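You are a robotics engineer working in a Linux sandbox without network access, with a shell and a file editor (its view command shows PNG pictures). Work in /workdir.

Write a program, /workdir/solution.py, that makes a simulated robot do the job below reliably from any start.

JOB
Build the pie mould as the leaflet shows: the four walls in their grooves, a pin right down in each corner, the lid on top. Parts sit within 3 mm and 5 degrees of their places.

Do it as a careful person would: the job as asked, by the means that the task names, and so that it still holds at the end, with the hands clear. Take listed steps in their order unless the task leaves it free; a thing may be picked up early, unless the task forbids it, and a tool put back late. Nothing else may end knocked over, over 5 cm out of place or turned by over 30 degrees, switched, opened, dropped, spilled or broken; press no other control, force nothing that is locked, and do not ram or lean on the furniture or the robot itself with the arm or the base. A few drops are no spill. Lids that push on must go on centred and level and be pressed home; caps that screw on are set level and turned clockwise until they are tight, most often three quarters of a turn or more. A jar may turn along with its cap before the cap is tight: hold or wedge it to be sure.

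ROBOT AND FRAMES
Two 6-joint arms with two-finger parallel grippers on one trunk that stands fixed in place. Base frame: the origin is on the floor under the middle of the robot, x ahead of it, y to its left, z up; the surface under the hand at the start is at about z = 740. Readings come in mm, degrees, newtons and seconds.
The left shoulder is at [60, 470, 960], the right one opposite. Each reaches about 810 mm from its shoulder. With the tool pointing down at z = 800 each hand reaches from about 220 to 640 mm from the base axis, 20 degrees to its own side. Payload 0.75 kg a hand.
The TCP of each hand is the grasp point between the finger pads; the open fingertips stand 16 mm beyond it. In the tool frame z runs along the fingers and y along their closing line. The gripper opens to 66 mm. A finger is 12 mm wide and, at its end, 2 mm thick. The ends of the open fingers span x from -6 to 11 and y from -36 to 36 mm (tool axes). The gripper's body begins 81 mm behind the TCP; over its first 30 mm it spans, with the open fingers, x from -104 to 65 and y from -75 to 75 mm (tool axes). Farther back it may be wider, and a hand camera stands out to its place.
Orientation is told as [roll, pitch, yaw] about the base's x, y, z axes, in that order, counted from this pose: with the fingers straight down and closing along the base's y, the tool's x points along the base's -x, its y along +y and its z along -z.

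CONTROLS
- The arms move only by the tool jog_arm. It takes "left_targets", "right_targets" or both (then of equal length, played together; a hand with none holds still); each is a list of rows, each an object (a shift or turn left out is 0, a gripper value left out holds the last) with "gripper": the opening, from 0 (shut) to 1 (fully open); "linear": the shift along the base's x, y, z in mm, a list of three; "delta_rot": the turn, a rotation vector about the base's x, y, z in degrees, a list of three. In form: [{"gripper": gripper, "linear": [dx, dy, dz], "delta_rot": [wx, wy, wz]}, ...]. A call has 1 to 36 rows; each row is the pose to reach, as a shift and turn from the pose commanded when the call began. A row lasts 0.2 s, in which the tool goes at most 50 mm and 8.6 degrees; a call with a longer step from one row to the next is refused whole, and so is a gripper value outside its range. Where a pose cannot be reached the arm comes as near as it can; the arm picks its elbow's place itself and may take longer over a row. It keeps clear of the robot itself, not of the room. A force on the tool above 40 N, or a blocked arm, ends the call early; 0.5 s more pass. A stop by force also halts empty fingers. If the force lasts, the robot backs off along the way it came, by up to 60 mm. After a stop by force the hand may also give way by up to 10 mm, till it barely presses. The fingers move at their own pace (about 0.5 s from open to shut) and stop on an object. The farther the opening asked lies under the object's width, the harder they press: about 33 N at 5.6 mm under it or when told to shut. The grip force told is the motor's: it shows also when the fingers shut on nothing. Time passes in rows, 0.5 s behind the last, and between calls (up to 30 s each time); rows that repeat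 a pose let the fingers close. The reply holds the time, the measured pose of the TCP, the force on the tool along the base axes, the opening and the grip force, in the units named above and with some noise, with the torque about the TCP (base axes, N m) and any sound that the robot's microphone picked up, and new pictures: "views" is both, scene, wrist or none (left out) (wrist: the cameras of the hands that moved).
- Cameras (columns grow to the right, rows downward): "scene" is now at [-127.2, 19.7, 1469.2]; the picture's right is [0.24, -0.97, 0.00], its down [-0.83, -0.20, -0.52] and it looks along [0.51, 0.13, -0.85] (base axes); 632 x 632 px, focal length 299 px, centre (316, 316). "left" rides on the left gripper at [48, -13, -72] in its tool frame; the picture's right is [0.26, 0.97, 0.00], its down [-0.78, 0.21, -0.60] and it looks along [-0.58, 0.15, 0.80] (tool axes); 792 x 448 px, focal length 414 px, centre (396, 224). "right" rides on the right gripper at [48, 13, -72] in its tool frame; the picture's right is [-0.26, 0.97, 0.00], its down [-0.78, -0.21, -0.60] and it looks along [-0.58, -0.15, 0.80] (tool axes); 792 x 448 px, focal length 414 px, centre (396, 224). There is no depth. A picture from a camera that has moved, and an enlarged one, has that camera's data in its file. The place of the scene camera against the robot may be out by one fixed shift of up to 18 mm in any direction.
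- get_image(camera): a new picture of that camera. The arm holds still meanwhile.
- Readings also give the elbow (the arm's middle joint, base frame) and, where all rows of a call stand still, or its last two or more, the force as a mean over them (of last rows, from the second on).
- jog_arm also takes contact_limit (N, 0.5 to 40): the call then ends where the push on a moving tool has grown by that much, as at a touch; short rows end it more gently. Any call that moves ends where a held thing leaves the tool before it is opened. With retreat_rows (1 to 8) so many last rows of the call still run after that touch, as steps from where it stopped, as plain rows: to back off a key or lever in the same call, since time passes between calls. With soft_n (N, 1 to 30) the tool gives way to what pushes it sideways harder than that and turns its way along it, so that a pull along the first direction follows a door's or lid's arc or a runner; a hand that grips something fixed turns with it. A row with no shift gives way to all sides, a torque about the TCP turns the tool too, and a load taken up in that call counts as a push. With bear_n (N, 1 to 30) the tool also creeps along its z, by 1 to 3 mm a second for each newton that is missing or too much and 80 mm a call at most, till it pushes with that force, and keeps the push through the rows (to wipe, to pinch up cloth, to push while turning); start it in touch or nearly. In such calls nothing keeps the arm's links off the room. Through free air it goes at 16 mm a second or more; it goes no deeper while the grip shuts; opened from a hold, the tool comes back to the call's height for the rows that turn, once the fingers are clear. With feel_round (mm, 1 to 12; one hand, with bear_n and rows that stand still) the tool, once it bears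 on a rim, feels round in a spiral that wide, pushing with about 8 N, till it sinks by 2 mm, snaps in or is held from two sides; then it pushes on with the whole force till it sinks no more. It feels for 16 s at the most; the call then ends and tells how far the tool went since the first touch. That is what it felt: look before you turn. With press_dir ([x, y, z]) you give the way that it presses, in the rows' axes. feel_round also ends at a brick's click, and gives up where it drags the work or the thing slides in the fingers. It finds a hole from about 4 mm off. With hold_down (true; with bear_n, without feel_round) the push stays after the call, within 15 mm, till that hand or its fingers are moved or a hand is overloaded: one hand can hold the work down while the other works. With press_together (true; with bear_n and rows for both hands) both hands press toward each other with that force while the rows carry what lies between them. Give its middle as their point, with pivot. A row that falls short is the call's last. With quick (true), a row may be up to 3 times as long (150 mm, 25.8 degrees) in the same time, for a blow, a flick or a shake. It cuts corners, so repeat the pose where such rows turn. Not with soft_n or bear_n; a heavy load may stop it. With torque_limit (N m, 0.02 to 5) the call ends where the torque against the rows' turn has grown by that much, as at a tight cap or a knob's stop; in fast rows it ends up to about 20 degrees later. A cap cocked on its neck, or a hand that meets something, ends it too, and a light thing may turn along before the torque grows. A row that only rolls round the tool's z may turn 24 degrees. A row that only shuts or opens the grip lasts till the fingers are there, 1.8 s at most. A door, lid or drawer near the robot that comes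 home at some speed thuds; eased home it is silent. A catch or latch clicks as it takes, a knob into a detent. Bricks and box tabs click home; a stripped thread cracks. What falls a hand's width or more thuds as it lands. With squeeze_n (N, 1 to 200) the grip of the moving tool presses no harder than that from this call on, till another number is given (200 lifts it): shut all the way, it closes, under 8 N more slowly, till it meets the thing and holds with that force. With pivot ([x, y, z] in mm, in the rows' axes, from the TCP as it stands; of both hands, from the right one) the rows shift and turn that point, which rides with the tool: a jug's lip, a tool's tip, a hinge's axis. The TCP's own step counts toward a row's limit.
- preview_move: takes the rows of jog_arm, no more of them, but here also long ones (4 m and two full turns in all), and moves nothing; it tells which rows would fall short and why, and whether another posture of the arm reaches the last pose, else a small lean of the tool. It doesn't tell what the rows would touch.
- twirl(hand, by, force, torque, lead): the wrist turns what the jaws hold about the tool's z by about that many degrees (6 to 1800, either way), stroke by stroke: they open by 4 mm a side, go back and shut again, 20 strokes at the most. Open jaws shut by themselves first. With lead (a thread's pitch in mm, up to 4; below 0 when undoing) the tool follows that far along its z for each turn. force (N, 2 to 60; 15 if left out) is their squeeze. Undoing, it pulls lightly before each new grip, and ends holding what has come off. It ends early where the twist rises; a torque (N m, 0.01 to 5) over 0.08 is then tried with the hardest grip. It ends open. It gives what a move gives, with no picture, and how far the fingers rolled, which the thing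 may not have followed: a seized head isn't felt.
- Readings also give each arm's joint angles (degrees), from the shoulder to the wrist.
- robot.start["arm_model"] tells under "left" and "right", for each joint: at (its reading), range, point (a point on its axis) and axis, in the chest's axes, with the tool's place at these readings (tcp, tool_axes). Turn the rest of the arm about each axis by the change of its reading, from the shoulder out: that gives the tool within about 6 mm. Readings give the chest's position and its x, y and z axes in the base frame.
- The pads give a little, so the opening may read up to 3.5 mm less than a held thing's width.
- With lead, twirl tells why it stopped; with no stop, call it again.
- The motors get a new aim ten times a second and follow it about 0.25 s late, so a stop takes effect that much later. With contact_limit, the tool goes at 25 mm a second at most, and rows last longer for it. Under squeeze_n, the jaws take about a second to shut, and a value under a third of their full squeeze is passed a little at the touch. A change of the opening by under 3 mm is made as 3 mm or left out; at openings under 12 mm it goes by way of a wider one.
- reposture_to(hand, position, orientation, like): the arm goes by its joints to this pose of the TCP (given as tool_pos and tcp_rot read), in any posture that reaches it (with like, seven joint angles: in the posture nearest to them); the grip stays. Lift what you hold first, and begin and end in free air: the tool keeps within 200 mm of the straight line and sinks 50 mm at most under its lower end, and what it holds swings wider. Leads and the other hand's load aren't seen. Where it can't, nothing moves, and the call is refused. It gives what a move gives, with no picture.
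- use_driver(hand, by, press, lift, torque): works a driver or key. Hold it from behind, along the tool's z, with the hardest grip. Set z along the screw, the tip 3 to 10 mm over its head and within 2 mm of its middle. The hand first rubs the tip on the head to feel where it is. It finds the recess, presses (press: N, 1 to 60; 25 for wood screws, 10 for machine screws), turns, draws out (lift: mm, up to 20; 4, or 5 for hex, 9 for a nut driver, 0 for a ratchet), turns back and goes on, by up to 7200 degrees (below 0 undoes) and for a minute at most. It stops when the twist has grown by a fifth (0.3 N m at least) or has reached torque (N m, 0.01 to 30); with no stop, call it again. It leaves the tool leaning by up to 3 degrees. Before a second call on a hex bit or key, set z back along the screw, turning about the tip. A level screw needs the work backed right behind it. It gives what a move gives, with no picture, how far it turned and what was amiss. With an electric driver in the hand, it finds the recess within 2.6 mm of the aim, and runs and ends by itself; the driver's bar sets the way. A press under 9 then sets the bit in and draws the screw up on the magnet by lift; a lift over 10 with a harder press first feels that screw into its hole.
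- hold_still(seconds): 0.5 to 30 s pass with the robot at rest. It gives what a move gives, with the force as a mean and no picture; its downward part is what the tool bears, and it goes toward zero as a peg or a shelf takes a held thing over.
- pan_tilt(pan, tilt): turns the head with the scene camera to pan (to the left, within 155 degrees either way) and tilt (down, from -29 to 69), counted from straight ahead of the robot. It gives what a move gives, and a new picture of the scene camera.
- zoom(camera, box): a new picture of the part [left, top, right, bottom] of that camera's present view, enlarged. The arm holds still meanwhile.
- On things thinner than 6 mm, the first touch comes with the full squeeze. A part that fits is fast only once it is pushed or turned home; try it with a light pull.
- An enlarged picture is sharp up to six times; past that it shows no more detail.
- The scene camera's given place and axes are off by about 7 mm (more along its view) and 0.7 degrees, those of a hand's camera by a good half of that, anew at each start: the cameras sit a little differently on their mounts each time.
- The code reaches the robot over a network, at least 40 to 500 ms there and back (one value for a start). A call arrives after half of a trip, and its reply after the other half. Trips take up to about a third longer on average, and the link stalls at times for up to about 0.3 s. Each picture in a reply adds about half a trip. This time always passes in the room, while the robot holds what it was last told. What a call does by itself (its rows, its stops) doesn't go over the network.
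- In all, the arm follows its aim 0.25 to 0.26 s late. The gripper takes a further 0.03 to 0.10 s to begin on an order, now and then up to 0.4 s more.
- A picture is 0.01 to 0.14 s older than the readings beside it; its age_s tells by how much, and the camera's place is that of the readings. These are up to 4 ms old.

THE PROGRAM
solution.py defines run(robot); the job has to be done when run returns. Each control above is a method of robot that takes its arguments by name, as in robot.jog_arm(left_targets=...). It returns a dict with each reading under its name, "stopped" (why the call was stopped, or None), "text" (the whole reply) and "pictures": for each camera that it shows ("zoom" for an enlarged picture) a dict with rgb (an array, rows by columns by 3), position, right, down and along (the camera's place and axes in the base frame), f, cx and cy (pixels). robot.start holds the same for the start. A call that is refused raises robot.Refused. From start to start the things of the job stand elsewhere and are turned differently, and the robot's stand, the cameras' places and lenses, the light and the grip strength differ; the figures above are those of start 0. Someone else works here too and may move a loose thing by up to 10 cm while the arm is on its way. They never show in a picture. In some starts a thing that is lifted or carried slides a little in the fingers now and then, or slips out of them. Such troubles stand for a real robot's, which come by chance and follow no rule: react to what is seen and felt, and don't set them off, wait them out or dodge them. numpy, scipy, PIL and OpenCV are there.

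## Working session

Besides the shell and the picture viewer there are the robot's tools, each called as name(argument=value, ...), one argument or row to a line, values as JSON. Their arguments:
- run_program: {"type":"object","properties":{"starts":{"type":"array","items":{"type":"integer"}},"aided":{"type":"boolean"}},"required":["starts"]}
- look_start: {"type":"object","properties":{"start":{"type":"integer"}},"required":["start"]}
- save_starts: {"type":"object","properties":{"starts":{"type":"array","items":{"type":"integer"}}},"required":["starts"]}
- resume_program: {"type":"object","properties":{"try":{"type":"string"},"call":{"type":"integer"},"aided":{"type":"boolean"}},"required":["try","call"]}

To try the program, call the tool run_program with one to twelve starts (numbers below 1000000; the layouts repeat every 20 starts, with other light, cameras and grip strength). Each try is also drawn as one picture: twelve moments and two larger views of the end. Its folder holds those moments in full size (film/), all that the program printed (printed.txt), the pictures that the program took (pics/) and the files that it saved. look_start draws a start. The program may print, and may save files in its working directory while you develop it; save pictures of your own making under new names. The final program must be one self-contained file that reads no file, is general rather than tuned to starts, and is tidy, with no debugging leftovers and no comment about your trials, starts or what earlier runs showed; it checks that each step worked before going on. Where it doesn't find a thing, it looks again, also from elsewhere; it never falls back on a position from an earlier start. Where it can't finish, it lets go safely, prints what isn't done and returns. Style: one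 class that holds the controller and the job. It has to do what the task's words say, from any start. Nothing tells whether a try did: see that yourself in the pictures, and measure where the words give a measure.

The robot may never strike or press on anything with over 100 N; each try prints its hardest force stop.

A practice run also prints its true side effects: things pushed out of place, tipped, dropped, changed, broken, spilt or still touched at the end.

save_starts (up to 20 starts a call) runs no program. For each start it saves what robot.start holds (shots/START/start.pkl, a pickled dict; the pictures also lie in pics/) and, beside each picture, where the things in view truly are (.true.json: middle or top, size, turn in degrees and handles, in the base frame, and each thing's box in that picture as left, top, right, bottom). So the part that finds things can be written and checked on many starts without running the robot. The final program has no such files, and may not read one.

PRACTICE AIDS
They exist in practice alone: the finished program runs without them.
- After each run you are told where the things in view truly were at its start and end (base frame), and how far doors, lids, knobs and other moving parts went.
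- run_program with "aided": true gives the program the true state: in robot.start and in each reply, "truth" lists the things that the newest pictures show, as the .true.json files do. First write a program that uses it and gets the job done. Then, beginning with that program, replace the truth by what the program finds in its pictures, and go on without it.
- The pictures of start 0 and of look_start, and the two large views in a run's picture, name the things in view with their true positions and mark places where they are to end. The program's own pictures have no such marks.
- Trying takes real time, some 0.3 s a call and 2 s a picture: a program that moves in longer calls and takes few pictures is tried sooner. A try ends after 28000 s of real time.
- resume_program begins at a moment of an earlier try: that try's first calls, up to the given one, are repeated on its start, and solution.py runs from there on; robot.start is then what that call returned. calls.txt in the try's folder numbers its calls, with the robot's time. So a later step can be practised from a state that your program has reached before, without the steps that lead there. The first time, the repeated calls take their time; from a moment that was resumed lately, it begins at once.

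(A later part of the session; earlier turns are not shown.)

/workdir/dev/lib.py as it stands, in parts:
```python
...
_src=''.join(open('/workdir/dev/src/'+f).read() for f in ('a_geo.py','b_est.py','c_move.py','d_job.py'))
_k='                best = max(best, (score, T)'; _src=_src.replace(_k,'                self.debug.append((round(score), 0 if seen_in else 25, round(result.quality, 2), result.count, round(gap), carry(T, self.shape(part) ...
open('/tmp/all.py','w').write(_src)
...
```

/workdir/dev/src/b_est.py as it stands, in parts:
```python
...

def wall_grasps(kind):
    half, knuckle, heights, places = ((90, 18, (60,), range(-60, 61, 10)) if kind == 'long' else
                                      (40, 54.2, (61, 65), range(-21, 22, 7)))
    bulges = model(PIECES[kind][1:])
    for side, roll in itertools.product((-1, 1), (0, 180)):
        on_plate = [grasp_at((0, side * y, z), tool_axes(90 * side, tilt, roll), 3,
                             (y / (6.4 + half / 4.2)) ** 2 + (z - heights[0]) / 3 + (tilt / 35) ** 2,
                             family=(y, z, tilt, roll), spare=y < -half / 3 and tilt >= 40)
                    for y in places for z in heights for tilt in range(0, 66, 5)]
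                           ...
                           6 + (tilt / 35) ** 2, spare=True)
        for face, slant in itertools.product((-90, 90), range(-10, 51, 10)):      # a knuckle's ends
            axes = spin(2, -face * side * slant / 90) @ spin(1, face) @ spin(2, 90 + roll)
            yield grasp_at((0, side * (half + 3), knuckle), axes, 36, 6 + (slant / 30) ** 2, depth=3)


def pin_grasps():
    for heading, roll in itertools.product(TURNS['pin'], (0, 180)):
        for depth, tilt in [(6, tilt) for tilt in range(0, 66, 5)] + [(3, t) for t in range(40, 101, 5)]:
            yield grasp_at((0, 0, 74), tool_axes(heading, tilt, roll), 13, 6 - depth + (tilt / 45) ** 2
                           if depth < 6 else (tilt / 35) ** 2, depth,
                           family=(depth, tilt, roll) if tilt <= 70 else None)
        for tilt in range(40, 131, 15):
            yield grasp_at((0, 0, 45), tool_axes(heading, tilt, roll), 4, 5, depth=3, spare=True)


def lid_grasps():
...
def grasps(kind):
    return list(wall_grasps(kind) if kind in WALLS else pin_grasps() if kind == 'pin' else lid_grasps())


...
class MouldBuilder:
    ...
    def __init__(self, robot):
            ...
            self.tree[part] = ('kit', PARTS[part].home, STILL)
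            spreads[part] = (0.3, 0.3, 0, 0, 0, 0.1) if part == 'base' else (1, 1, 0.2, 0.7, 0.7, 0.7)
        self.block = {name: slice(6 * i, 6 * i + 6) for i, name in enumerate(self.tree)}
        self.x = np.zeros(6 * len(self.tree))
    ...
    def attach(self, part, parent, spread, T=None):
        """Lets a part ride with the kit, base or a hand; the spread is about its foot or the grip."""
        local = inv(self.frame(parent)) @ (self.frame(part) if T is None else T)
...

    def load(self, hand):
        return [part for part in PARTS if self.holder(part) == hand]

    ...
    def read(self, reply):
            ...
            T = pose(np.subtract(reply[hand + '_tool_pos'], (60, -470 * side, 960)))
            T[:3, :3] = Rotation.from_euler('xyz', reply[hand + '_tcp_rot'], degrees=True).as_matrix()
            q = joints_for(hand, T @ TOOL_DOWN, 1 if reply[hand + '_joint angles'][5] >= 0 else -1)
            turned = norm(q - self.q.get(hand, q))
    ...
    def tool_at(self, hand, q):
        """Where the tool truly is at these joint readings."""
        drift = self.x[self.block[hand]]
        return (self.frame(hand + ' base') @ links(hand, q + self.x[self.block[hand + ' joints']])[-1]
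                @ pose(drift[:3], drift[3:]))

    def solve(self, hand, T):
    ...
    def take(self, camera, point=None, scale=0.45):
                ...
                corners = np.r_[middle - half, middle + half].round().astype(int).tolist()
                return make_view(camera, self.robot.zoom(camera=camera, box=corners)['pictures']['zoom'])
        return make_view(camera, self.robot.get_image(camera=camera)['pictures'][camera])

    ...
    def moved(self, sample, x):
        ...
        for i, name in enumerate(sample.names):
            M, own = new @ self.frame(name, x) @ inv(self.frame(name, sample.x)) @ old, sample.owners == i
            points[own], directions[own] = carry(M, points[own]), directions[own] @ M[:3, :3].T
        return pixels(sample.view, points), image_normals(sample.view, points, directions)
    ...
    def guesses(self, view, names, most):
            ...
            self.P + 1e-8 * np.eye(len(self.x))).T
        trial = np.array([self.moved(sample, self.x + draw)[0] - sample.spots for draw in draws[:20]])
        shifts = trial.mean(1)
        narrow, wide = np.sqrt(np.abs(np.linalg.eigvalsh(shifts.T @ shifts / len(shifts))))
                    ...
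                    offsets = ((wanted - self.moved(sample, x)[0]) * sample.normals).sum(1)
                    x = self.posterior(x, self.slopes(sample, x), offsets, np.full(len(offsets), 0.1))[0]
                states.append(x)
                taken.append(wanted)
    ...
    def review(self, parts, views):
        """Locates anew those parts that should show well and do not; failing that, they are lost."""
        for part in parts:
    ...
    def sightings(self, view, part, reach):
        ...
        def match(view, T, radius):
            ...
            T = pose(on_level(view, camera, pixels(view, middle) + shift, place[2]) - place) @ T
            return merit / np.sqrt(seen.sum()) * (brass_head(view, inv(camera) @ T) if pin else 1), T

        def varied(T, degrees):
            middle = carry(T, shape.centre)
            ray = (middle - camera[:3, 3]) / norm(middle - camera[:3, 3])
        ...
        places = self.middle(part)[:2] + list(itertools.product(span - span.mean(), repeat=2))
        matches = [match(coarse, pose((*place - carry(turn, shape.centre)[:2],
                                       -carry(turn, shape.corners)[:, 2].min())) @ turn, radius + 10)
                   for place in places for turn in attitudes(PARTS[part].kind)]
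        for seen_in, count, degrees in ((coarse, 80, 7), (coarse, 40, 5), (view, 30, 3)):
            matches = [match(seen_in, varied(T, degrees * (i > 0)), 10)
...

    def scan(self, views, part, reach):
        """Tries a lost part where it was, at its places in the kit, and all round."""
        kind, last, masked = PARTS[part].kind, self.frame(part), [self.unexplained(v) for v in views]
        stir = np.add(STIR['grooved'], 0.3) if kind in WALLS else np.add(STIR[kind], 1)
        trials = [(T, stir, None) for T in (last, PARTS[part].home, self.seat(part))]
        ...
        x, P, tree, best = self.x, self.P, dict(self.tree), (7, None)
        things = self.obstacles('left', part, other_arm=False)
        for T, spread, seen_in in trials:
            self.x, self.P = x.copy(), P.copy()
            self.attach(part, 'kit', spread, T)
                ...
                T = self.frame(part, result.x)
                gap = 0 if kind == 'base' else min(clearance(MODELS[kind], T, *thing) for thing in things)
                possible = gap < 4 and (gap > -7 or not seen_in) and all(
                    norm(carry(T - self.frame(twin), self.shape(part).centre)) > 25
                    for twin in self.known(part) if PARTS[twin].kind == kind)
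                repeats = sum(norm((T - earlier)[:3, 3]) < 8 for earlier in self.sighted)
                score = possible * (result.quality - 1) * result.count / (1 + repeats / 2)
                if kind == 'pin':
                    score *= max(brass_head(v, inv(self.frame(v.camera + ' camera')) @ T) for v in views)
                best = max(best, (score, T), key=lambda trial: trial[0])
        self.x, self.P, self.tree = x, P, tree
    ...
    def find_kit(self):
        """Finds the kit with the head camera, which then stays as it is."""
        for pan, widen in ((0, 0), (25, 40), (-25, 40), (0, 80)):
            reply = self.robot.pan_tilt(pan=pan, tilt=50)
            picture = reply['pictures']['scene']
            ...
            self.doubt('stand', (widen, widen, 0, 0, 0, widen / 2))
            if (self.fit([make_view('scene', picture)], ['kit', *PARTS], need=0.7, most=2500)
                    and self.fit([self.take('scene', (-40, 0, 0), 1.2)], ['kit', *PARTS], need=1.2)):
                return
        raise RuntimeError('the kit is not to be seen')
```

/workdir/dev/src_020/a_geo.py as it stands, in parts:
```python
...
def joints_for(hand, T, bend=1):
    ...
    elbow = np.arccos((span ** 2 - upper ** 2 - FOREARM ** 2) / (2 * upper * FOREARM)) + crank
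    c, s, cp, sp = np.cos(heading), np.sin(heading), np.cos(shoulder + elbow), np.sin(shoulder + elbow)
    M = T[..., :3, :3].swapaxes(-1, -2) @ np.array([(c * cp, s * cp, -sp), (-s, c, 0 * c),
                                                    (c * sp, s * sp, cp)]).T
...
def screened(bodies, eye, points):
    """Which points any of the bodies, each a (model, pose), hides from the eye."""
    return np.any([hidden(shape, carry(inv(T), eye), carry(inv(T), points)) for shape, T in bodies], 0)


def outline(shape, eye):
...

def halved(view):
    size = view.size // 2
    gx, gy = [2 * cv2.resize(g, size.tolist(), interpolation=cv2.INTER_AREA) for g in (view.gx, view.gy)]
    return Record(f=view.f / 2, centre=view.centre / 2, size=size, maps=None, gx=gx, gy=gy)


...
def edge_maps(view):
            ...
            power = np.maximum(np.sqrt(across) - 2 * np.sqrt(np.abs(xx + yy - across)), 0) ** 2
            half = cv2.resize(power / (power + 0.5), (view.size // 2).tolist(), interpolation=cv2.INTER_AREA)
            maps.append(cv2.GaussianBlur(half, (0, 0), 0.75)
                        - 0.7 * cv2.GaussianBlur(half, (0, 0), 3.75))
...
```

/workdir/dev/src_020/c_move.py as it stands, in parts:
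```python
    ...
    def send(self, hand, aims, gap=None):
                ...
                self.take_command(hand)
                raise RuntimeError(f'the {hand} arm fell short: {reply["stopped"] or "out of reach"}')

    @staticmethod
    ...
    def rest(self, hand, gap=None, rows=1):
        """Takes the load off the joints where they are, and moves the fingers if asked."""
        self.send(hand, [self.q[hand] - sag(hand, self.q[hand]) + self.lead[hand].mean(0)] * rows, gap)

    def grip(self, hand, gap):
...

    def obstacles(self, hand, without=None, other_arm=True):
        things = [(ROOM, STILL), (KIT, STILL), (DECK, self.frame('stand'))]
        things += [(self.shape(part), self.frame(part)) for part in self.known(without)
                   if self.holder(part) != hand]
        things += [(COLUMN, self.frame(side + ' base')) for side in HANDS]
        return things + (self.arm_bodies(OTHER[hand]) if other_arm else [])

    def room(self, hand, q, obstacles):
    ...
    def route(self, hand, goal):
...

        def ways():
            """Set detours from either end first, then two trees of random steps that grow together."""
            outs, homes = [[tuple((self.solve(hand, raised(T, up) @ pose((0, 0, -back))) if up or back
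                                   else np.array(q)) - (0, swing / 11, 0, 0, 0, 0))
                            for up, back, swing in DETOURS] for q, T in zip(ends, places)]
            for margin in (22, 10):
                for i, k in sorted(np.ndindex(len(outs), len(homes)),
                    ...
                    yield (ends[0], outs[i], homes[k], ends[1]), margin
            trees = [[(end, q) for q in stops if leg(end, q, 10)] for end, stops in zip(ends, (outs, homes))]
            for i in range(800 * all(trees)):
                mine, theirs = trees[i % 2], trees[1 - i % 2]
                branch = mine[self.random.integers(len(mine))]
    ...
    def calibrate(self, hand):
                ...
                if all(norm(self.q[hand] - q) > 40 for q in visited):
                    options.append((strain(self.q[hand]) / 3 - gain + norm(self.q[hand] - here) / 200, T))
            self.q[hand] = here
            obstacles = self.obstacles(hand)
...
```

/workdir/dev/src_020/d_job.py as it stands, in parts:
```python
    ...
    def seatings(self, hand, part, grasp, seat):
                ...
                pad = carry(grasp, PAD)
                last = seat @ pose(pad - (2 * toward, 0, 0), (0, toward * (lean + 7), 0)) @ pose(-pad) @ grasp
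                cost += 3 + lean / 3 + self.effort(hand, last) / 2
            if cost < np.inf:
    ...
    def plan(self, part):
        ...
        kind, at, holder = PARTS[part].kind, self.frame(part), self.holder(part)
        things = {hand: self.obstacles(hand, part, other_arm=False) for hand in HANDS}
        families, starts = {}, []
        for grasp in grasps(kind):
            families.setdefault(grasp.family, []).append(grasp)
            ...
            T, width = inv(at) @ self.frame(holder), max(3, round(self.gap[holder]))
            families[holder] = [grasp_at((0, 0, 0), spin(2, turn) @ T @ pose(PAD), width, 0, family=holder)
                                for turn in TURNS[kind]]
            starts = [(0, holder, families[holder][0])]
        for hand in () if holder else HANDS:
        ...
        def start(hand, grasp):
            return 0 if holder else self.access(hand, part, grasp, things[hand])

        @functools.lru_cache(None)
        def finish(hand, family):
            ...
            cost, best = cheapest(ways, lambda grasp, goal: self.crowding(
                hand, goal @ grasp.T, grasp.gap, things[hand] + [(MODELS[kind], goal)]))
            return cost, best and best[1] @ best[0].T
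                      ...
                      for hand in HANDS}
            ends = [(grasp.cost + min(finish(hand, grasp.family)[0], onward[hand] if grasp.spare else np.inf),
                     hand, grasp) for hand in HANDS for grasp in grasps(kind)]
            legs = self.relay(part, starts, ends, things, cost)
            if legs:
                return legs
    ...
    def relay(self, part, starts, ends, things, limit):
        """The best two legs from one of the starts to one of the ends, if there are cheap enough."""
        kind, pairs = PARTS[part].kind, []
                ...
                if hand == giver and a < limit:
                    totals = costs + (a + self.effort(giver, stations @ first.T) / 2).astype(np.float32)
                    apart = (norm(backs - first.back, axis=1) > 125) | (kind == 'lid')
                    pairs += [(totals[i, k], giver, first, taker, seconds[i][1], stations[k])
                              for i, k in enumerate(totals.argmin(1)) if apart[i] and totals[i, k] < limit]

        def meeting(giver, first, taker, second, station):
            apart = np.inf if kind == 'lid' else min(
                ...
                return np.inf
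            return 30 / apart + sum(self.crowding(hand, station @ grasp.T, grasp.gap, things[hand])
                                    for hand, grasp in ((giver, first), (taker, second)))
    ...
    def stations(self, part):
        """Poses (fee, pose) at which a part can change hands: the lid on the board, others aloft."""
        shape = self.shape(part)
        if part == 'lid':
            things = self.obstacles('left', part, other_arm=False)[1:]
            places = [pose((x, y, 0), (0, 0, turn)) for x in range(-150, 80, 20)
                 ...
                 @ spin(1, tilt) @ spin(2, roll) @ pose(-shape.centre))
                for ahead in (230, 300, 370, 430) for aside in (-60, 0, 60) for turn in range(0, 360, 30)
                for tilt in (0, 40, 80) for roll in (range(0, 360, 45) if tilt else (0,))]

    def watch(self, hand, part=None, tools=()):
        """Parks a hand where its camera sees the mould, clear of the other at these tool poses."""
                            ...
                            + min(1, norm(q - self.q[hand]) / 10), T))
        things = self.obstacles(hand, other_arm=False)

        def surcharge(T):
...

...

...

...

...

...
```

```bash
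cd /workdir/dev; cat > /tmp/tidy.py <<'E'
import sys; sys.path.insert(0,'/workdir/dev')
from sub import sub
sub('src/a_geo.py',
("""    c, s, cp, sp = np.cos(heading), np.sin(heading), np.cos(shoulder + elbow), np.sin(shoulder + elbow)
""","""    c, s = np.cos(heading), np.sin(heading)
    cp, sp = np.cos(shoulder + elbow), np.sin(shoulder + elbow)
"""),
("""    return np.any([hidden(shape, carry(inv(T), eye), carry(inv(T), points)) for shape, T in bodies], 0)
""","""    return np.any([hidden(shape, carry(inv(T), eye), carry(inv(T), points))
                   for shape, T in bodies], 0)
"""),
("""def halved(view):
    size = view.size // 2
    gx, gy = [2 * cv2.resize(g, size.tolist(), interpolation=cv2.INTER_AREA) for g in (view.gx, view.gy)]
    return Record(f=view.f / 2, centre=view.centre / 2, size=size, maps=None, gx=gx, gy=gy)
""","""def shrunk(view, layer):
    return cv2.resize(layer, (view.size // 2).tolist(), interpolation=cv2.INTER_AREA)


def halved(view):
    return Record(f=view.f / 2, centre=view.centre / 2, size=view.size // 2, maps=None,
                  gx=2 * shrunk(view, view.gx), gy=2 * shrunk(view, view.gy))
"""),
("""            half = cv2.resize(power / (power + 0.5), (view.size // 2).tolist(), interpolation=cv2.INTER_AREA)
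""","""            half = shrunk(view, power / (power + 0.5))
"""))
sub('src/b_est.py',
("""        on_plate = [grasp_at((0, side * y, z), tool_axes(90 * side, tilt, roll), 3,
                             (y / (6.4 + half / 4.2)) ** 2 + (z - heights[0]) / 3 + (tilt / 35) ** 2,
""","""        on_plate = [grasp_at((0, side * y, z), tool_axes(90 * side, tilt, roll), 3,
                             (y / leeway) ** 2 + (z - heights[0]) / 3 + (tilt / 35) ** 2,
"""),
("""    bulges = model(PIECES[kind][1:])
""","""    bulges, leeway = model(PIECES[kind][1:]), 6.4 + half / 4.2
"""),
("""def wall_grasps(kind):
""","""def wall_grasps(kind):
    \"\"\"Grips on the plate near its top or its foot, across a knuckle, and on a knuckle's ends.\"\"\"
"""),
("""range(-10, 51, 10)):      # a knuckle's ends
""","""range(-10, 51, 10)):
"""),
("""            yield grasp_at((0, side * (half + 3), knuckle), axes, 36, 6 + (slant / 30) ** 2, depth=3)
""","""            yield grasp_at((0, side * (half + 3), knuckle), axes, 36, 6 + (slant / 30) ** 2,
                           depth=3)
"""),
("""def pin_grasps():
    for heading, roll in itertools.product(TURNS['pin'], (0, 180)):
        for depth, tilt in [(6, tilt) for tilt in range(0, 66, 5)] + [(3, t) for t in range(40, 101, 5)]:
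            yield grasp_at((0, 0, 74), tool_axes(heading, tilt, roll), 13, 6 - depth + (tilt / 45) ** 2
                           if depth < 6 else (tilt / 35) ** 2, depth,
                           family=(depth, tilt, roll) if tilt <= 70 else None)
""","""def pin_grasps():
    \"\"\"Full grips on the head, and shallow ones on the head or shaft for a pin that lies.\"\"\"
    for heading, roll in itertools.product(TURNS['pin'], (0, 180)):
        for tilt in range(0, 66, 5):
            yield grasp_at((0, 0, 74), tool_axes(heading, tilt, roll), 13, (tilt / 35) ** 2,
                           family=(6, tilt, roll))
        for tilt in range(40, 101, 5):
            yield grasp_at((0, 0, 74), tool_axes(heading, tilt, roll), 13, 3 + (tilt / 45) ** 2,
                           depth=3, family=(3, tilt, roll) if tilt <= 70 else None)
"""),
("""    return list(wall_grasps(kind) if kind in WALLS else pin_grasps() if kind == 'pin' else lid_grasps())
""","""    if kind in WALLS:
        return list(wall_grasps(kind))
    return list(pin_grasps() if kind == 'pin' else lid_grasps())
"""),
("""            spreads[part] = (0.3, 0.3, 0, 0, 0, 0.1) if part == 'base' else (1, 1, 0.2, 0.7, 0.7, 0.7)
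""","""            spreads[part] = (1, 1, 0.2, 0.7, 0.7, 0.7)
        spreads['base'] = (0.3, 0.3, 0, 0, 0, 0.1)
"""),
('''"""Lets a part ride with the kit, base or a hand; the spread is about its foot or the grip."""''',
 '''"""Lets a part ride with the kit, base or a hand, with a spread about its foot or grip."""'''),
("""            T[:3, :3] = Rotation.from_euler('xyz', reply[hand + '_tcp_rot'], degrees=True).as_matrix()
""","""            turn = Rotation.from_euler('xyz', reply[hand + '_tcp_rot'], degrees=True)
            T[:3, :3] = turn.as_matrix()
"""),
("""        drift = self.x[self.block[hand]]
        return (self.frame(hand + ' base') @ links(hand, q + self.x[self.block[hand + ' joints']])[-1]
                @ pose(drift[:3], drift[3:]))
""","""        drift, errors = self.x[self.block[hand]], self.x[self.block[hand + ' joints']]
        return self.frame(hand + ' base') @ links(hand, q + errors)[-1] @ pose(drift[:3], drift[3:])
"""),
("""                return make_view(camera, self.robot.zoom(camera=camera, box=corners)['pictures']['zoom'])
""","""                reply = self.robot.zoom(camera=camera, box=corners)
                return make_view(camera, reply['pictures']['zoom'])
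"""),
("""            M, own = new @ self.frame(name, x) @ inv(self.frame(name, sample.x)) @ old, sample.owners == i
""","""            M = new @ self.frame(name, x) @ inv(self.frame(name, sample.x)) @ old
            own = sample.owners == i
"""),
("""        trial = np.array([self.moved(sample, self.x + draw)[0] - sample.spots for draw in draws[:20]])
""","""        trial = np.array([self.moved(sample, self.x + draw)[0] for draw in draws[:20]])
        trial -= sample.spots
"""),
("""                    x = self.posterior(x, self.slopes(sample, x), offsets, np.full(len(offsets), 0.1))[0]
""","""                    weights = np.full(len(offsets), 0.1)
                    x, _ = self.posterior(x, self.slopes(sample, x), offsets, weights)
"""),
('''"""Locates anew those parts that should show well and do not; failing that, they are lost."""''',
 '''"""Locates anew the parts that should show well and do not; failing that, they are lost."""'''),
("""            return merit / np.sqrt(seen.sum()) * (brass_head(view, inv(camera) @ T) if pin else 1), T
""","""            colour = brass_head(view, inv(camera) @ T) if pin else 1
            return merit / np.sqrt(seen.sum()) * colour, T
"""),
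("""        matches = [match(coarse, pose((*place - carry(turn, shape.centre)[:2],
                                       -carry(turn, shape.corners)[:, 2].min())) @ turn, radius + 10)
                   for place in places for turn in attitudes(PARTS[part].kind)]
""","""        matches = [match(coarse, resting(place, turn), radius + 10)
                   for place in places for turn in attitudes(PARTS[part].kind)]
"""),
("""        def varied(T, degrees):
""","""        def resting(place, turn):
            lowest = carry(turn, shape.corners)[:, 2].min()
            return pose((*place - carry(turn, shape.centre)[:2], -lowest)) @ turn

        def varied(T, degrees):
"""),
("""        kind, last, masked = PARTS[part].kind, self.frame(part), [self.unexplained(v) for v in views]
""","""        kind, last = PARTS[part].kind, self.frame(part)
        masked = [self.unexplained(view) for view in views]
"""),
("""        things = self.obstacles('left', part, other_arm=False)
        for T, spread, seen_in in trials:
""","""        for T, spread, seen_in in trials:
"""),
("""                gap = 0 if kind == 'base' else min(clearance(MODELS[kind], T, *thing) for thing in things)
                possible = gap < 4 and (gap > -7 or not seen_in) and all(
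                    norm(carry(T - self.frame(twin), self.shape(part).centre)) > 25
                    for twin in self.known(part) if PARTS[twin].kind == kind)
                repeats = sum(norm((T - earlier)[:3, 3]) < 8 for earlier in self.sighted)
                score = possible * (result.quality - 1) * result.count / (1 + repeats / 2)
                if kind == 'pin':
                    score *= max(brass_head(v, inv(self.frame(v.camera + ' camera')) @ T) for v in views)
""","""                score = (result.quality - 1) * result.count * self.credence(
                    part, T, views, overlap=7 if seen_in else np.inf)
"""),
("""    def scan(self, views, part, reach):
""","""    def credence(self, part, T, views, overlap):
        \"\"\"From 0 to 1: how far a sighting of a lost part with this pose is to be believed.

        The part has to rest on something, apart from its twins; a place where it was sought
        in vain counts less, and so does a pin whose head is not the colour of brass.
        \"\"\"
        kind = PARTS[part].kind
        gap = 0 if kind == 'base' else min(clearance(MODELS[kind], T, *thing)
                                           for thing in self.surroundings(part))
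        twins = [self.frame(twin) for twin in self.known(part) if PARTS[twin].kind == kind]
        apart = all(norm(carry(T - twin, MODELS[kind].centre)) > 25 for twin in twins)
        repeats = sum(norm((T - earlier)[:3, 3]) < 8 for earlier in self.sighted)
        colour = 1 if kind != 'pin' else max(
            brass_head(view, inv(self.frame(view.camera + ' camera')) @ T) for view in views)
        return (-overlap < gap < 4 and apart) * colour / (1 + repeats / 2)

    def scan(self, views, part, reach):
"""),
("""            if (self.fit([make_view('scene', picture)], ['kit', *PARTS], need=0.7, most=2500)
                    and self.fit([self.take('scene', (-40, 0, 0), 1.2)], ['kit', *PARTS], need=1.2)):
""","""            if (self.fit([make_view('scene', picture)], everything, need=0.7, most=2500)
                    and self.fit([self.take('scene', (-40, 0, 0), 1.2)], everything, need=1.2)):
"""),
("""        for pan, widen in ((0, 0), (25, 40), (-25, 40), (0, 80)):
""","""        everything = ['kit', *PARTS]
        for pan, widen in ((0, 0), (25, 40), (-25, 40), (0, 80)):
"""))
sub('src/c_move.py',
("""                raise RuntimeError(f'the {hand} arm fell short: {reply["stopped"] or "out of reach"}')
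""","""                reason = reply['stopped'] or 'out of reach'
                raise RuntimeError(f'the {hand} arm fell short: {reason}')
"""),
("""        self.send(hand, [self.q[hand] - sag(hand, self.q[hand]) + self.lead[hand].mean(0)] * rows, gap)
""","""        aim = self.q[hand] - sag(hand, self.q[hand]) + self.lead[hand].mean(0)
        self.send(hand, [aim] * rows, gap)
"""),
("""    def obstacles(self, hand, without=None, other_arm=True):
        things = [(ROOM, STILL), (KIT, STILL), (DECK, self.frame('stand'))]
        things += [(self.shape(part), self.frame(part)) for part in self.known(without)
                   if self.holder(part) != hand]
        things += [(COLUMN, self.frame(side + ' base')) for side in HANDS]
        return things + (self.arm_bodies(OTHER[hand]) if other_arm else [])
""","""    def surroundings(self, *without):
        \"\"\"Everything but the arms and these parts, each as (model, pose); the room comes first.\"\"\"
        things = [(ROOM, STILL), (KIT, STILL), (DECK, self.frame('stand'))]
        things += [(self.shape(part), self.frame(part))
                   for part in self.known() if part not in without]
        return things + [(COLUMN, self.frame(hand + ' base')) for hand in HANDS]

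    def obstacles(self, hand):
        return self.surroundings(*self.load(hand)) + self.arm_bodies(OTHER[hand])
"""),
("""        def ways():
            \"\"\"Set detours from either end first, then two trees of random steps that grow together.\"\"\"
            outs, homes = [[tuple((self.solve(hand, raised(T, up) @ pose((0, 0, -back))) if up or back
                                   else np.array(q)) - (0, swing / 11, 0, 0, 0, 0))
                            for up, back, swing in DETOURS] for q, T in zip(ends, places)]
""","""        def detour(q, T, up, back, swing):
            if up or back:
                q = self.solve(hand, raised(T, up) @ pose((0, 0, -back)))
            return tuple(np.subtract(q, (0, swing / 11, 0, 0, 0, 0)))

        def ways():
            \"\"\"Set detours from either end, then two trees of random steps that grow together.\"\"\"
            outs, homes = [[detour(q, T, *way) for way in DETOURS] for q, T in zip(ends, places)]
"""),
("""            trees = [[(end, q) for q in stops if leg(end, q, 10)] for end, stops in zip(ends, (outs, homes))]
""","""            trees = [[(end, q) for q in stops if leg(end, q, 10)]
                     for end, stops in zip(ends, (outs, homes))]
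"""),
("""                    options.append((strain(self.q[hand]) / 3 - gain + norm(self.q[hand] - here) / 200, T))
""","""                    cost = strain(self.q[hand]) / 3 - gain + norm(self.q[hand] - here) / 200
                    options.append((cost, T))
"""))
sub('src/d_job.py',
("""                last = seat @ pose(pad - (2 * toward, 0, 0), (0, toward * (lean + 7), 0)) @ pose(-pad) @ grasp
""","""                push = pose(pad - (2 * toward, 0, 0), (0, toward * (lean + 7), 0)) @ pose(-pad)
                last = seat @ push @ grasp
"""),
("""        things = {hand: self.obstacles(hand, part, other_arm=False) for hand in HANDS}
        families, starts = {}, []
""","""        things, families, starts = self.surroundings(part), {}, []
"""),
("""            families[holder] = [grasp_at((0, 0, 0), spin(2, turn) @ T @ pose(PAD), width, 0, family=holder)
                                for turn in TURNS[kind]]
""","""            families[holder] = [grasp_at((0, 0, 0), spin(2, turn) @ T @ pose(PAD), width, 0,
                                         family=holder) for turn in TURNS[kind]]
"""),
("""self.access(hand, part, grasp, things[hand])

""","""self.access(hand, part, grasp, things)

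"""),
("things[hand] + [(MODELS[kind], goal)]","things + [(MODELS[kind], goal)]"),
("""            ends = [(grasp.cost + min(finish(hand, grasp.family)[0], onward[hand] if grasp.spare else np.inf),
                     hand, grasp) for hand in HANDS for grasp in grasps(kind)]
""","""            ends = [(grasp.cost + min(finish(hand, grasp.family)[0],
                                      onward[hand] if grasp.spare else np.inf), hand, grasp)
                    for hand in HANDS for grasp in grasps(kind)]
"""),
('''"""The best two legs from one of the starts to one of the ends, if there are cheap enough."""''',
 '''"""The best two legs from one of the starts to one of the ends, if under the limit."""'''),
("""                    totals = costs + (a + self.effort(giver, stations @ first.T) / 2).astype(np.float32)
""","""                    totals = costs + np.float32(a + self.effort(giver, stations @ first.T) / 2)
"""),
("""                              for i, k in enumerate(totals.argmin(1)) if apart[i] and totals[i, k] < limit]
""","""                              for i, k in enumerate(totals.argmin(1))
                              if apart[i] and totals[i, k] < limit]
"""),
("station @ grasp.T, grasp.gap, things[hand])","station @ grasp.T, grasp.gap, things)"),
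('''"""Poses (fee, pose) at which a part can change hands: the lid on the board, others aloft."""''',
 '''"""Each (fee, pose) at which a part can change hands: aloft, or the lid on the board."""'''),
("self.obstacles('left', part, other_arm=False)[1:]","self.surroundings(part)[1:]"),
("""                for ahead in (230, 300, 370, 430) for aside in (-60, 0, 60) for turn in range(0, 360, 30)
                for tilt in (0, 40, 80) for roll in (range(0, 360, 45) if tilt else (0,))]
""","""                for ahead in (230, 300, 370, 430) for aside in (-60, 0, 60)
                for turn in range(0, 360, 30) for tilt in (0, 40, 80)
                for roll in (range(0, 360, 45) if tilt else (0,))]
"""),
("""        things = self.obstacles(hand, other_arm=False)

        def surcharge(T):
""","""        things = self.surroundings(*self.load(hand))

        def surcharge(T):
"""),
("""            foot = carry(raised(self.seat(part), RISE[PARTS[part].kind]), corners[corners[:, 2] < 20])
""","""            hover = raised(self.seat(part), RISE[PARTS[part].kind])
            foot = carry(hover, corners[corners[:, 2] < 20])
"""),
("""                self.travel(first.hand, first.station @ inv(self.frame(part)) @ self.frame(first.hand))
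""","""                self.travel(first.hand, first.station @ self.hold(part))
"""),
("""        load, things = carry(inv(self.frame(hand)), self.middle(part)), self.obstacles(hand, other_arm=False)
        x, y, _ = carry(inv(base), self.middle(part))
""","""        load, things = carry(inv(self.frame(hand)), self.middle(part)), self.surroundings(part)
        x, y, _ = carry(inv(base), self.middle(part))
        sweep = self.solve(hand, last) - self.q[hand]
"""),
("""self.q[hand] + share * (self.solve(hand, last) - self.q[hand]))
""","""self.q[hand] + share * sweep)
"""),
("""        things, rise, out = self.obstacles(hand, part, other_arm=False), RISE[kind], self.outward(part)
        grasp = inv(self.frame(part)) @ self.frame(hand)
        _, choice = cheapest(
            [way for turn in TURNS[kind] for way in self.seatings(hand, part, grasp, seat @ spin(2, turn))],
            lambda goal, _: self.crowding(hand, raised(goal, 3) @ grasp, self.gap[hand] + 12, things))
""","""        things, rise, out = self.surroundings(part), RISE[kind], self.outward(part)
        grasp, loosened = self.hold(part), self.gap[hand] + 12
        _, choice = cheapest(
            [way for turn in TURNS[kind]
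             for way in self.seatings(hand, part, grasp, seat @ spin(2, turn))],
            lambda goal, _: self.crowding(hand, raised(goal, 3) @ grasp, loosened, things))
"""),
("""            return pose(height * UP + shift) @ goal @ inv(self.frame(part)) @ self.frame(hand)

        def line_up(height, shift=0, free=True):
            foot = (inv(self.frame(hand)) @ self.frame(part))[:3, 3]
            self.settle(hand, tool(height, shift), foot, free=free)
""","""            return pose(height * UP + shift) @ goal @ self.hold(part)

        def line_up(height, shift=0, free=True):
            self.settle(hand, tool(height, shift), inv(self.hold(part))[:3, 3], free=free)
"""),
('''"""Lifts the loosened fingers off; first one of them stands a wall up that leans that way."""''',
 '''"""Lifts the loosened fingers off, once they have stood up a wall that leans that way."""'''),
("""        seat = min((self.seat(part) @ spin(2, turn) for turn in TURNS[kind]), key=lambda T: norm(T - at))
        things = {hand: self.obstacles(hand, part, other_arm=False) for hand in HANDS}
""","""        seats = [self.seat(part) @ spin(2, turn) for turn in TURNS[kind]]
        seat, things = min(seats, key=lambda T: norm(T - at)), self.surroundings(part)
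"""),
("""            lambda hand, grasp: self.access(hand, part, grasp, things[hand])
            + self.crowding(hand, seat @ grasp.T, 24, things[hand]))
""","""            lambda hand, grasp: (self.access(hand, part, grasp, things)
                                 + self.crowding(hand, seat @ grasp.T, 24, things)))
"""),
("""            [(self.effort(hand, T, raised(T, -30)) + norm(T - self.frame(hand)) / 200, T) for T in tools],
""","""            [(self.effort(hand, T, raised(T, -30)) + norm(T - self.frame(hand)) / 200, T)
             for T in tools],
"""),
("""                ground = target + 60 * np.array(list(itertools.product((-1, 0, 1), (-1, 0, 1), (0,))))
""",""),
("""        target = self.middle(part) * (1, 1, 0)
""","""        target = self.middle(part) * (1, 1, 0)
        ground = target + list(itertools.product((-60, 0, 60), (-60, 0, 60), (0,)))
"""),
("""                return self.review([other for other in self.known(part) if not self.fast(other)], views)
""","""                self.review([other for other in self.known(part) if not self.fast(other)], views)
                return
"""),
('''"""How far a part's point at that height is from its place, sideways and up; its tilt and skew."""''',
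 '''"""How far a part is off its place at that height, sideways and up; its tilt and skew."""'''),
("""        \"\"\"Whether the part was in its place when it was last seen.\"\"\"
        height, limits = {'pin': (70, (3, 2, 6, np.inf)), 'lid': (20, (2.3, 2, 3, 3))}.get(
""","""        \"\"\"Whether the part was in its place when last seen; the lid's first tries aim closer.\"\"\"
        play = min(1.6 + 0.2 * self.tries[part], 2.6)
        height, limits = {'pin': (70, (3, 2, 6, np.inf)), 'lid': (20, (play, 2, 3, 3))}.get(
"""),
("""        return any(self.seated(pin) and part.split()[0] in pin.split() and (part == pin or self.grooved(part))
                   for pin in PARTS if PARTS[pin].kind == 'pin')
""","""        pins = [pin for pin in PARTS if PARTS[pin].kind == 'pin' and self.seated(pin)]
        return part in pins or self.grooved(part) and any(part.split()[0] in pin for pin in pins)
"""),
("""        \"\"\"A lost part, or one in hand, or else the next in the leaflet; like parts may swap turns.\"\"\"
""","""        \"\"\"A lost part, or one in hand, or else the next in the leaflet.

        A part that gives trouble lets a like one go first, unless it lies on the base.
        \"\"\"
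"""),
("""            PARTS[part].kind != PARTS[wanting[0]].kind, self.tries[part] // 7))
""","""            PARTS[part].kind != PARTS[wanting[0]].kind,
            self.tries[part] // 7 * (norm(self.middle(part) - self.middle('base')) > 110)))
"""),
("""        if part in self.lost:
            return self.search(part)
        if self.holder(part) and self.tries[part] % 5 == 0:
            return self.set_down(part)
""","""        \"\"\"Takes a part a step on, and looks whether it and the walls round it are in place.\"\"\"
        if part in self.lost:
            return self.search(part)
        if self.holder(part) and self.tries[part] % 5 == 0:
            return self.set_down(part)
"""))
sub('src/b_est.py',("""    def load(self, hand):
""","""    def hold(self, part):
        \"\"\"The pose of the tool that holds a part, in that part's frame.\"\"\"
        return inv(self.frame(part)) @ self.frame(self.holder(part))

    def load(self, hand):
"""))
E
python3 /tmp/tidy.py; awk 'length>100 {print FILENAME":"FNR": "$0}' src/[a-d]*.py; grep -n "other_arm\|things\[" src/*.py t_plan.py t_lie.py; grep -n "tool(0)" src/d_job.py
```

```text
t_lie.py:23:    shape=b.shape(part); things=b.obstacles('left',part,other_arm=False)[1:]
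302:        self.watch(OTHER[hand], part, stops + [tool(0)])
320:        down = tool(0)
```

```bash
cd /workdir/dev; export OMP_NUM_THREADS=1; sed -i "s/b.obstacles('left',part,other_arm=False)/b.surroundings(part)/" t_lie.py; sed -i 's/result.count, round(gap), carry/result.count, 0, carry/' lib.py; (timeout 550 python3 t_plan.py 0 1 2 3 4 6 7 > /tmp/p0.txt 2>&1 & timeout 550 python3 t_plan.py 8 9 10 11 12 16 17 > /tmp/p1.txt 2>&1; wait); cat /tmp/p0.txt /tmp/p1.txt | cut -c1-220
```

```text
The mould is built.
0 (410, 130) rows 1420 time 21 carried 545 over {} 
The mould is built.
1 (460, -20) rows 1464 time 26 carried 561 over {} 
The mould is built.
2 (560, 30) rows 1520 time 22 carried 583 over {'right short wall': 4} 
The mould is built.
3 (560, 130) rows 1509 time 15 carried 640 over {} 
The mould is built.
4 (460, 30) rows 1344 time 17 carried 512 over {'far left pin': 2} 
The mould is built.
6 (510, 130) rows 1521 time 16 carried 640 over {} 
The mould is built.
7 (460, 130) rows 1364 time 18 carried 530 over {} 
The mould is built.
8 (410, 80) rows 1562 time 20 carried 641 over {} 
The mould is built.
9 (610, 30) rows 1615 time 21 carried 655 over {} 
The mould is built.
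10 (510, -70) rows 1404 time 20 carried 589 over {} 
The mould is built.
11 (510, 30) rows 1510 time 22 carried 557 over {'right short wall': 3} 
The mould is built.
12 (560, -20) rows 1551 time 23 carried 577 over {'right short wall': 1} 
The mould is built.
16 (510, -20) rows 1516 time 25 carried 579 over {} 
The mould is built.
17 (610, 130) rows 1632 time 20 carried 618 over {} 
```

```bash
cd /workdir/dev; export OMP_NUM_THREADS=1; (timeout 550 python3 t_cases.py 0 2 020_start10 > /tmp/c0.txt 2>&1 &  timeout 550 python3 t_cases.py 1 2 020_start10 > /tmp/c1.txt 2>&1; wait); cat /tmp/c0.txt /tmp/c1.txt | sort | cut -c1-90
```

```text
020_start100 1 far right pin (array([ 41., -91.,  52.]), 1) ok 0.8 10s [(28, 25, (1.55), 5
020_start101 1 base (array([0., 0., 7.]), 0) LOST 12s []
020_start101 1 far long wall (array([-29., -13.,  16.]), 92) ok 0.9 11s [(187, 0, (1.44), 
020_start101 1 far right pin (array([  10., -188.,    5.]), 86) ok 3.7 8s [(37, 0, (1.44),
020_start101 2 base (array([0., 0., 7.]), 0) LOST 9s []
020_start102 1 base (array([0., 0., 7.]), 0) ok 0.3 13s [(1159, 25, (1.66), 1748, 0, 0), (
020_start102 1 left short wall (array([ 38., 228.,   5.]), 90) ok 2.0 10s [(142, 0, (1.51)
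020_start102 1 near right pin (array([-164., -306.,   40.]), 3) ok 0.6 9s [(28, 25, (1.46)
020_start103 1 lid (array([ -53., -214.,   21.]), 0) ok 1.2 9s [(393, 0, (1.92), 425, 0, 1
020_start103 1 near long wall (array([-66., 103.,  36.]), 0) ok 1.0 13s [(268, 0, (1.64), 
020_start104 1 base (array([0., 0., 7.]), 0) ok 1.4 13s [(935, 25, (1.62), 1499, 0, 1), (8
020_start104 1 far right pin (array([ 41., -90.,  52.]), 0) ok 1.3 9s [(29, 25, (1.59), 49
020_start104 1 left short wall (array([ 0., 90., 40.]), 0) ok 1.8 12s [(104, 25, (1.42), 2
020_start104 1 right short wall (array([-42., 187.,  36.]), 6) ok 0.4 11s [(160, 0, (1.53)
020_start106 1 far long wall (array([-66., 117.,  32.]), 140) LOST 11s []
020_start106 1 near left pin (array([-152.,   24.,    5.]), 86) ok 0.5 7s [(72, 0, (1.68),
020_start106 2 far long wall (array([-66., 117.,  32.]), 140) WRONG 17.0 10s [(38, 0, (1.1
020_start107 1 near left pin (array([-126.,  108.,    5.]), 86) ok 0.5 8s [(49, 0, (1.46),
020_start107 1 near long wall (array([-117.,  183.,   36.]), 0) ok 1.1 13s [(229, 0, (1.56
020_start108 1 far left pin (array([131., 140.,   5.]), 106) LOST 7s []
020_start108 1 near long wall (array([-155.,  194.,   14.]), 87) ok 1.6 13s [(171, 0, (1.3
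020_start108 2 far left pin (array([131., 140.,   5.]), 106) LOST 6s []
020_start108 2 near long wall (array([-155.,  194.,   14.]), 87) ok 1.7 13s [(217, 25, (1.
020_start109 1 base (array([0., 0., 7.]), 0) ok 0.6 13s [(624, 25, (1.47), 1321, 0, 1), (4
020_start109 1 far long wall (array([-26., 131.,  41.]), 34) LOST 13s []
020_start109 1 left short wall (array([-45., 295.,  36.]), 0) ok 0.5 11s [(147, 25, (1.5),
020_start109 1 near long wall (array([-140.,  279.,   36.]), 0) ok 0.8 10s [(309, 0, (1.66
020_start109 1 right short wall (array([-48., 173.,  36.]), 6) LOST 10s []
020_start109 2 base (array([ 1., -1.,  7.]), 0) ok 1.8 10s [(818, 25, (1.45), 1804, 0, 2),
020_start109 2 far long wall (array([-26., 131.,  41.]), 34) LOST 11s [(0, 0, (1.16), 180,
020_start109 2 right short wall (array([-48., 173.,  36.]), 6) WRONG 8.1 9s [(66, 0, (1.28
```

```bash
cd /workdir; rm -rf dev/src_021; cp -r dev/src dev/src_021; python3 dev/mk.py ov=0 v=1 limit=1800; python3 -c "import ast;ast.parse(open('solution.py').read())"; df -h /workdir | tail -1
```

```text
/dev/vda        252G   10G   72G  13% /
```

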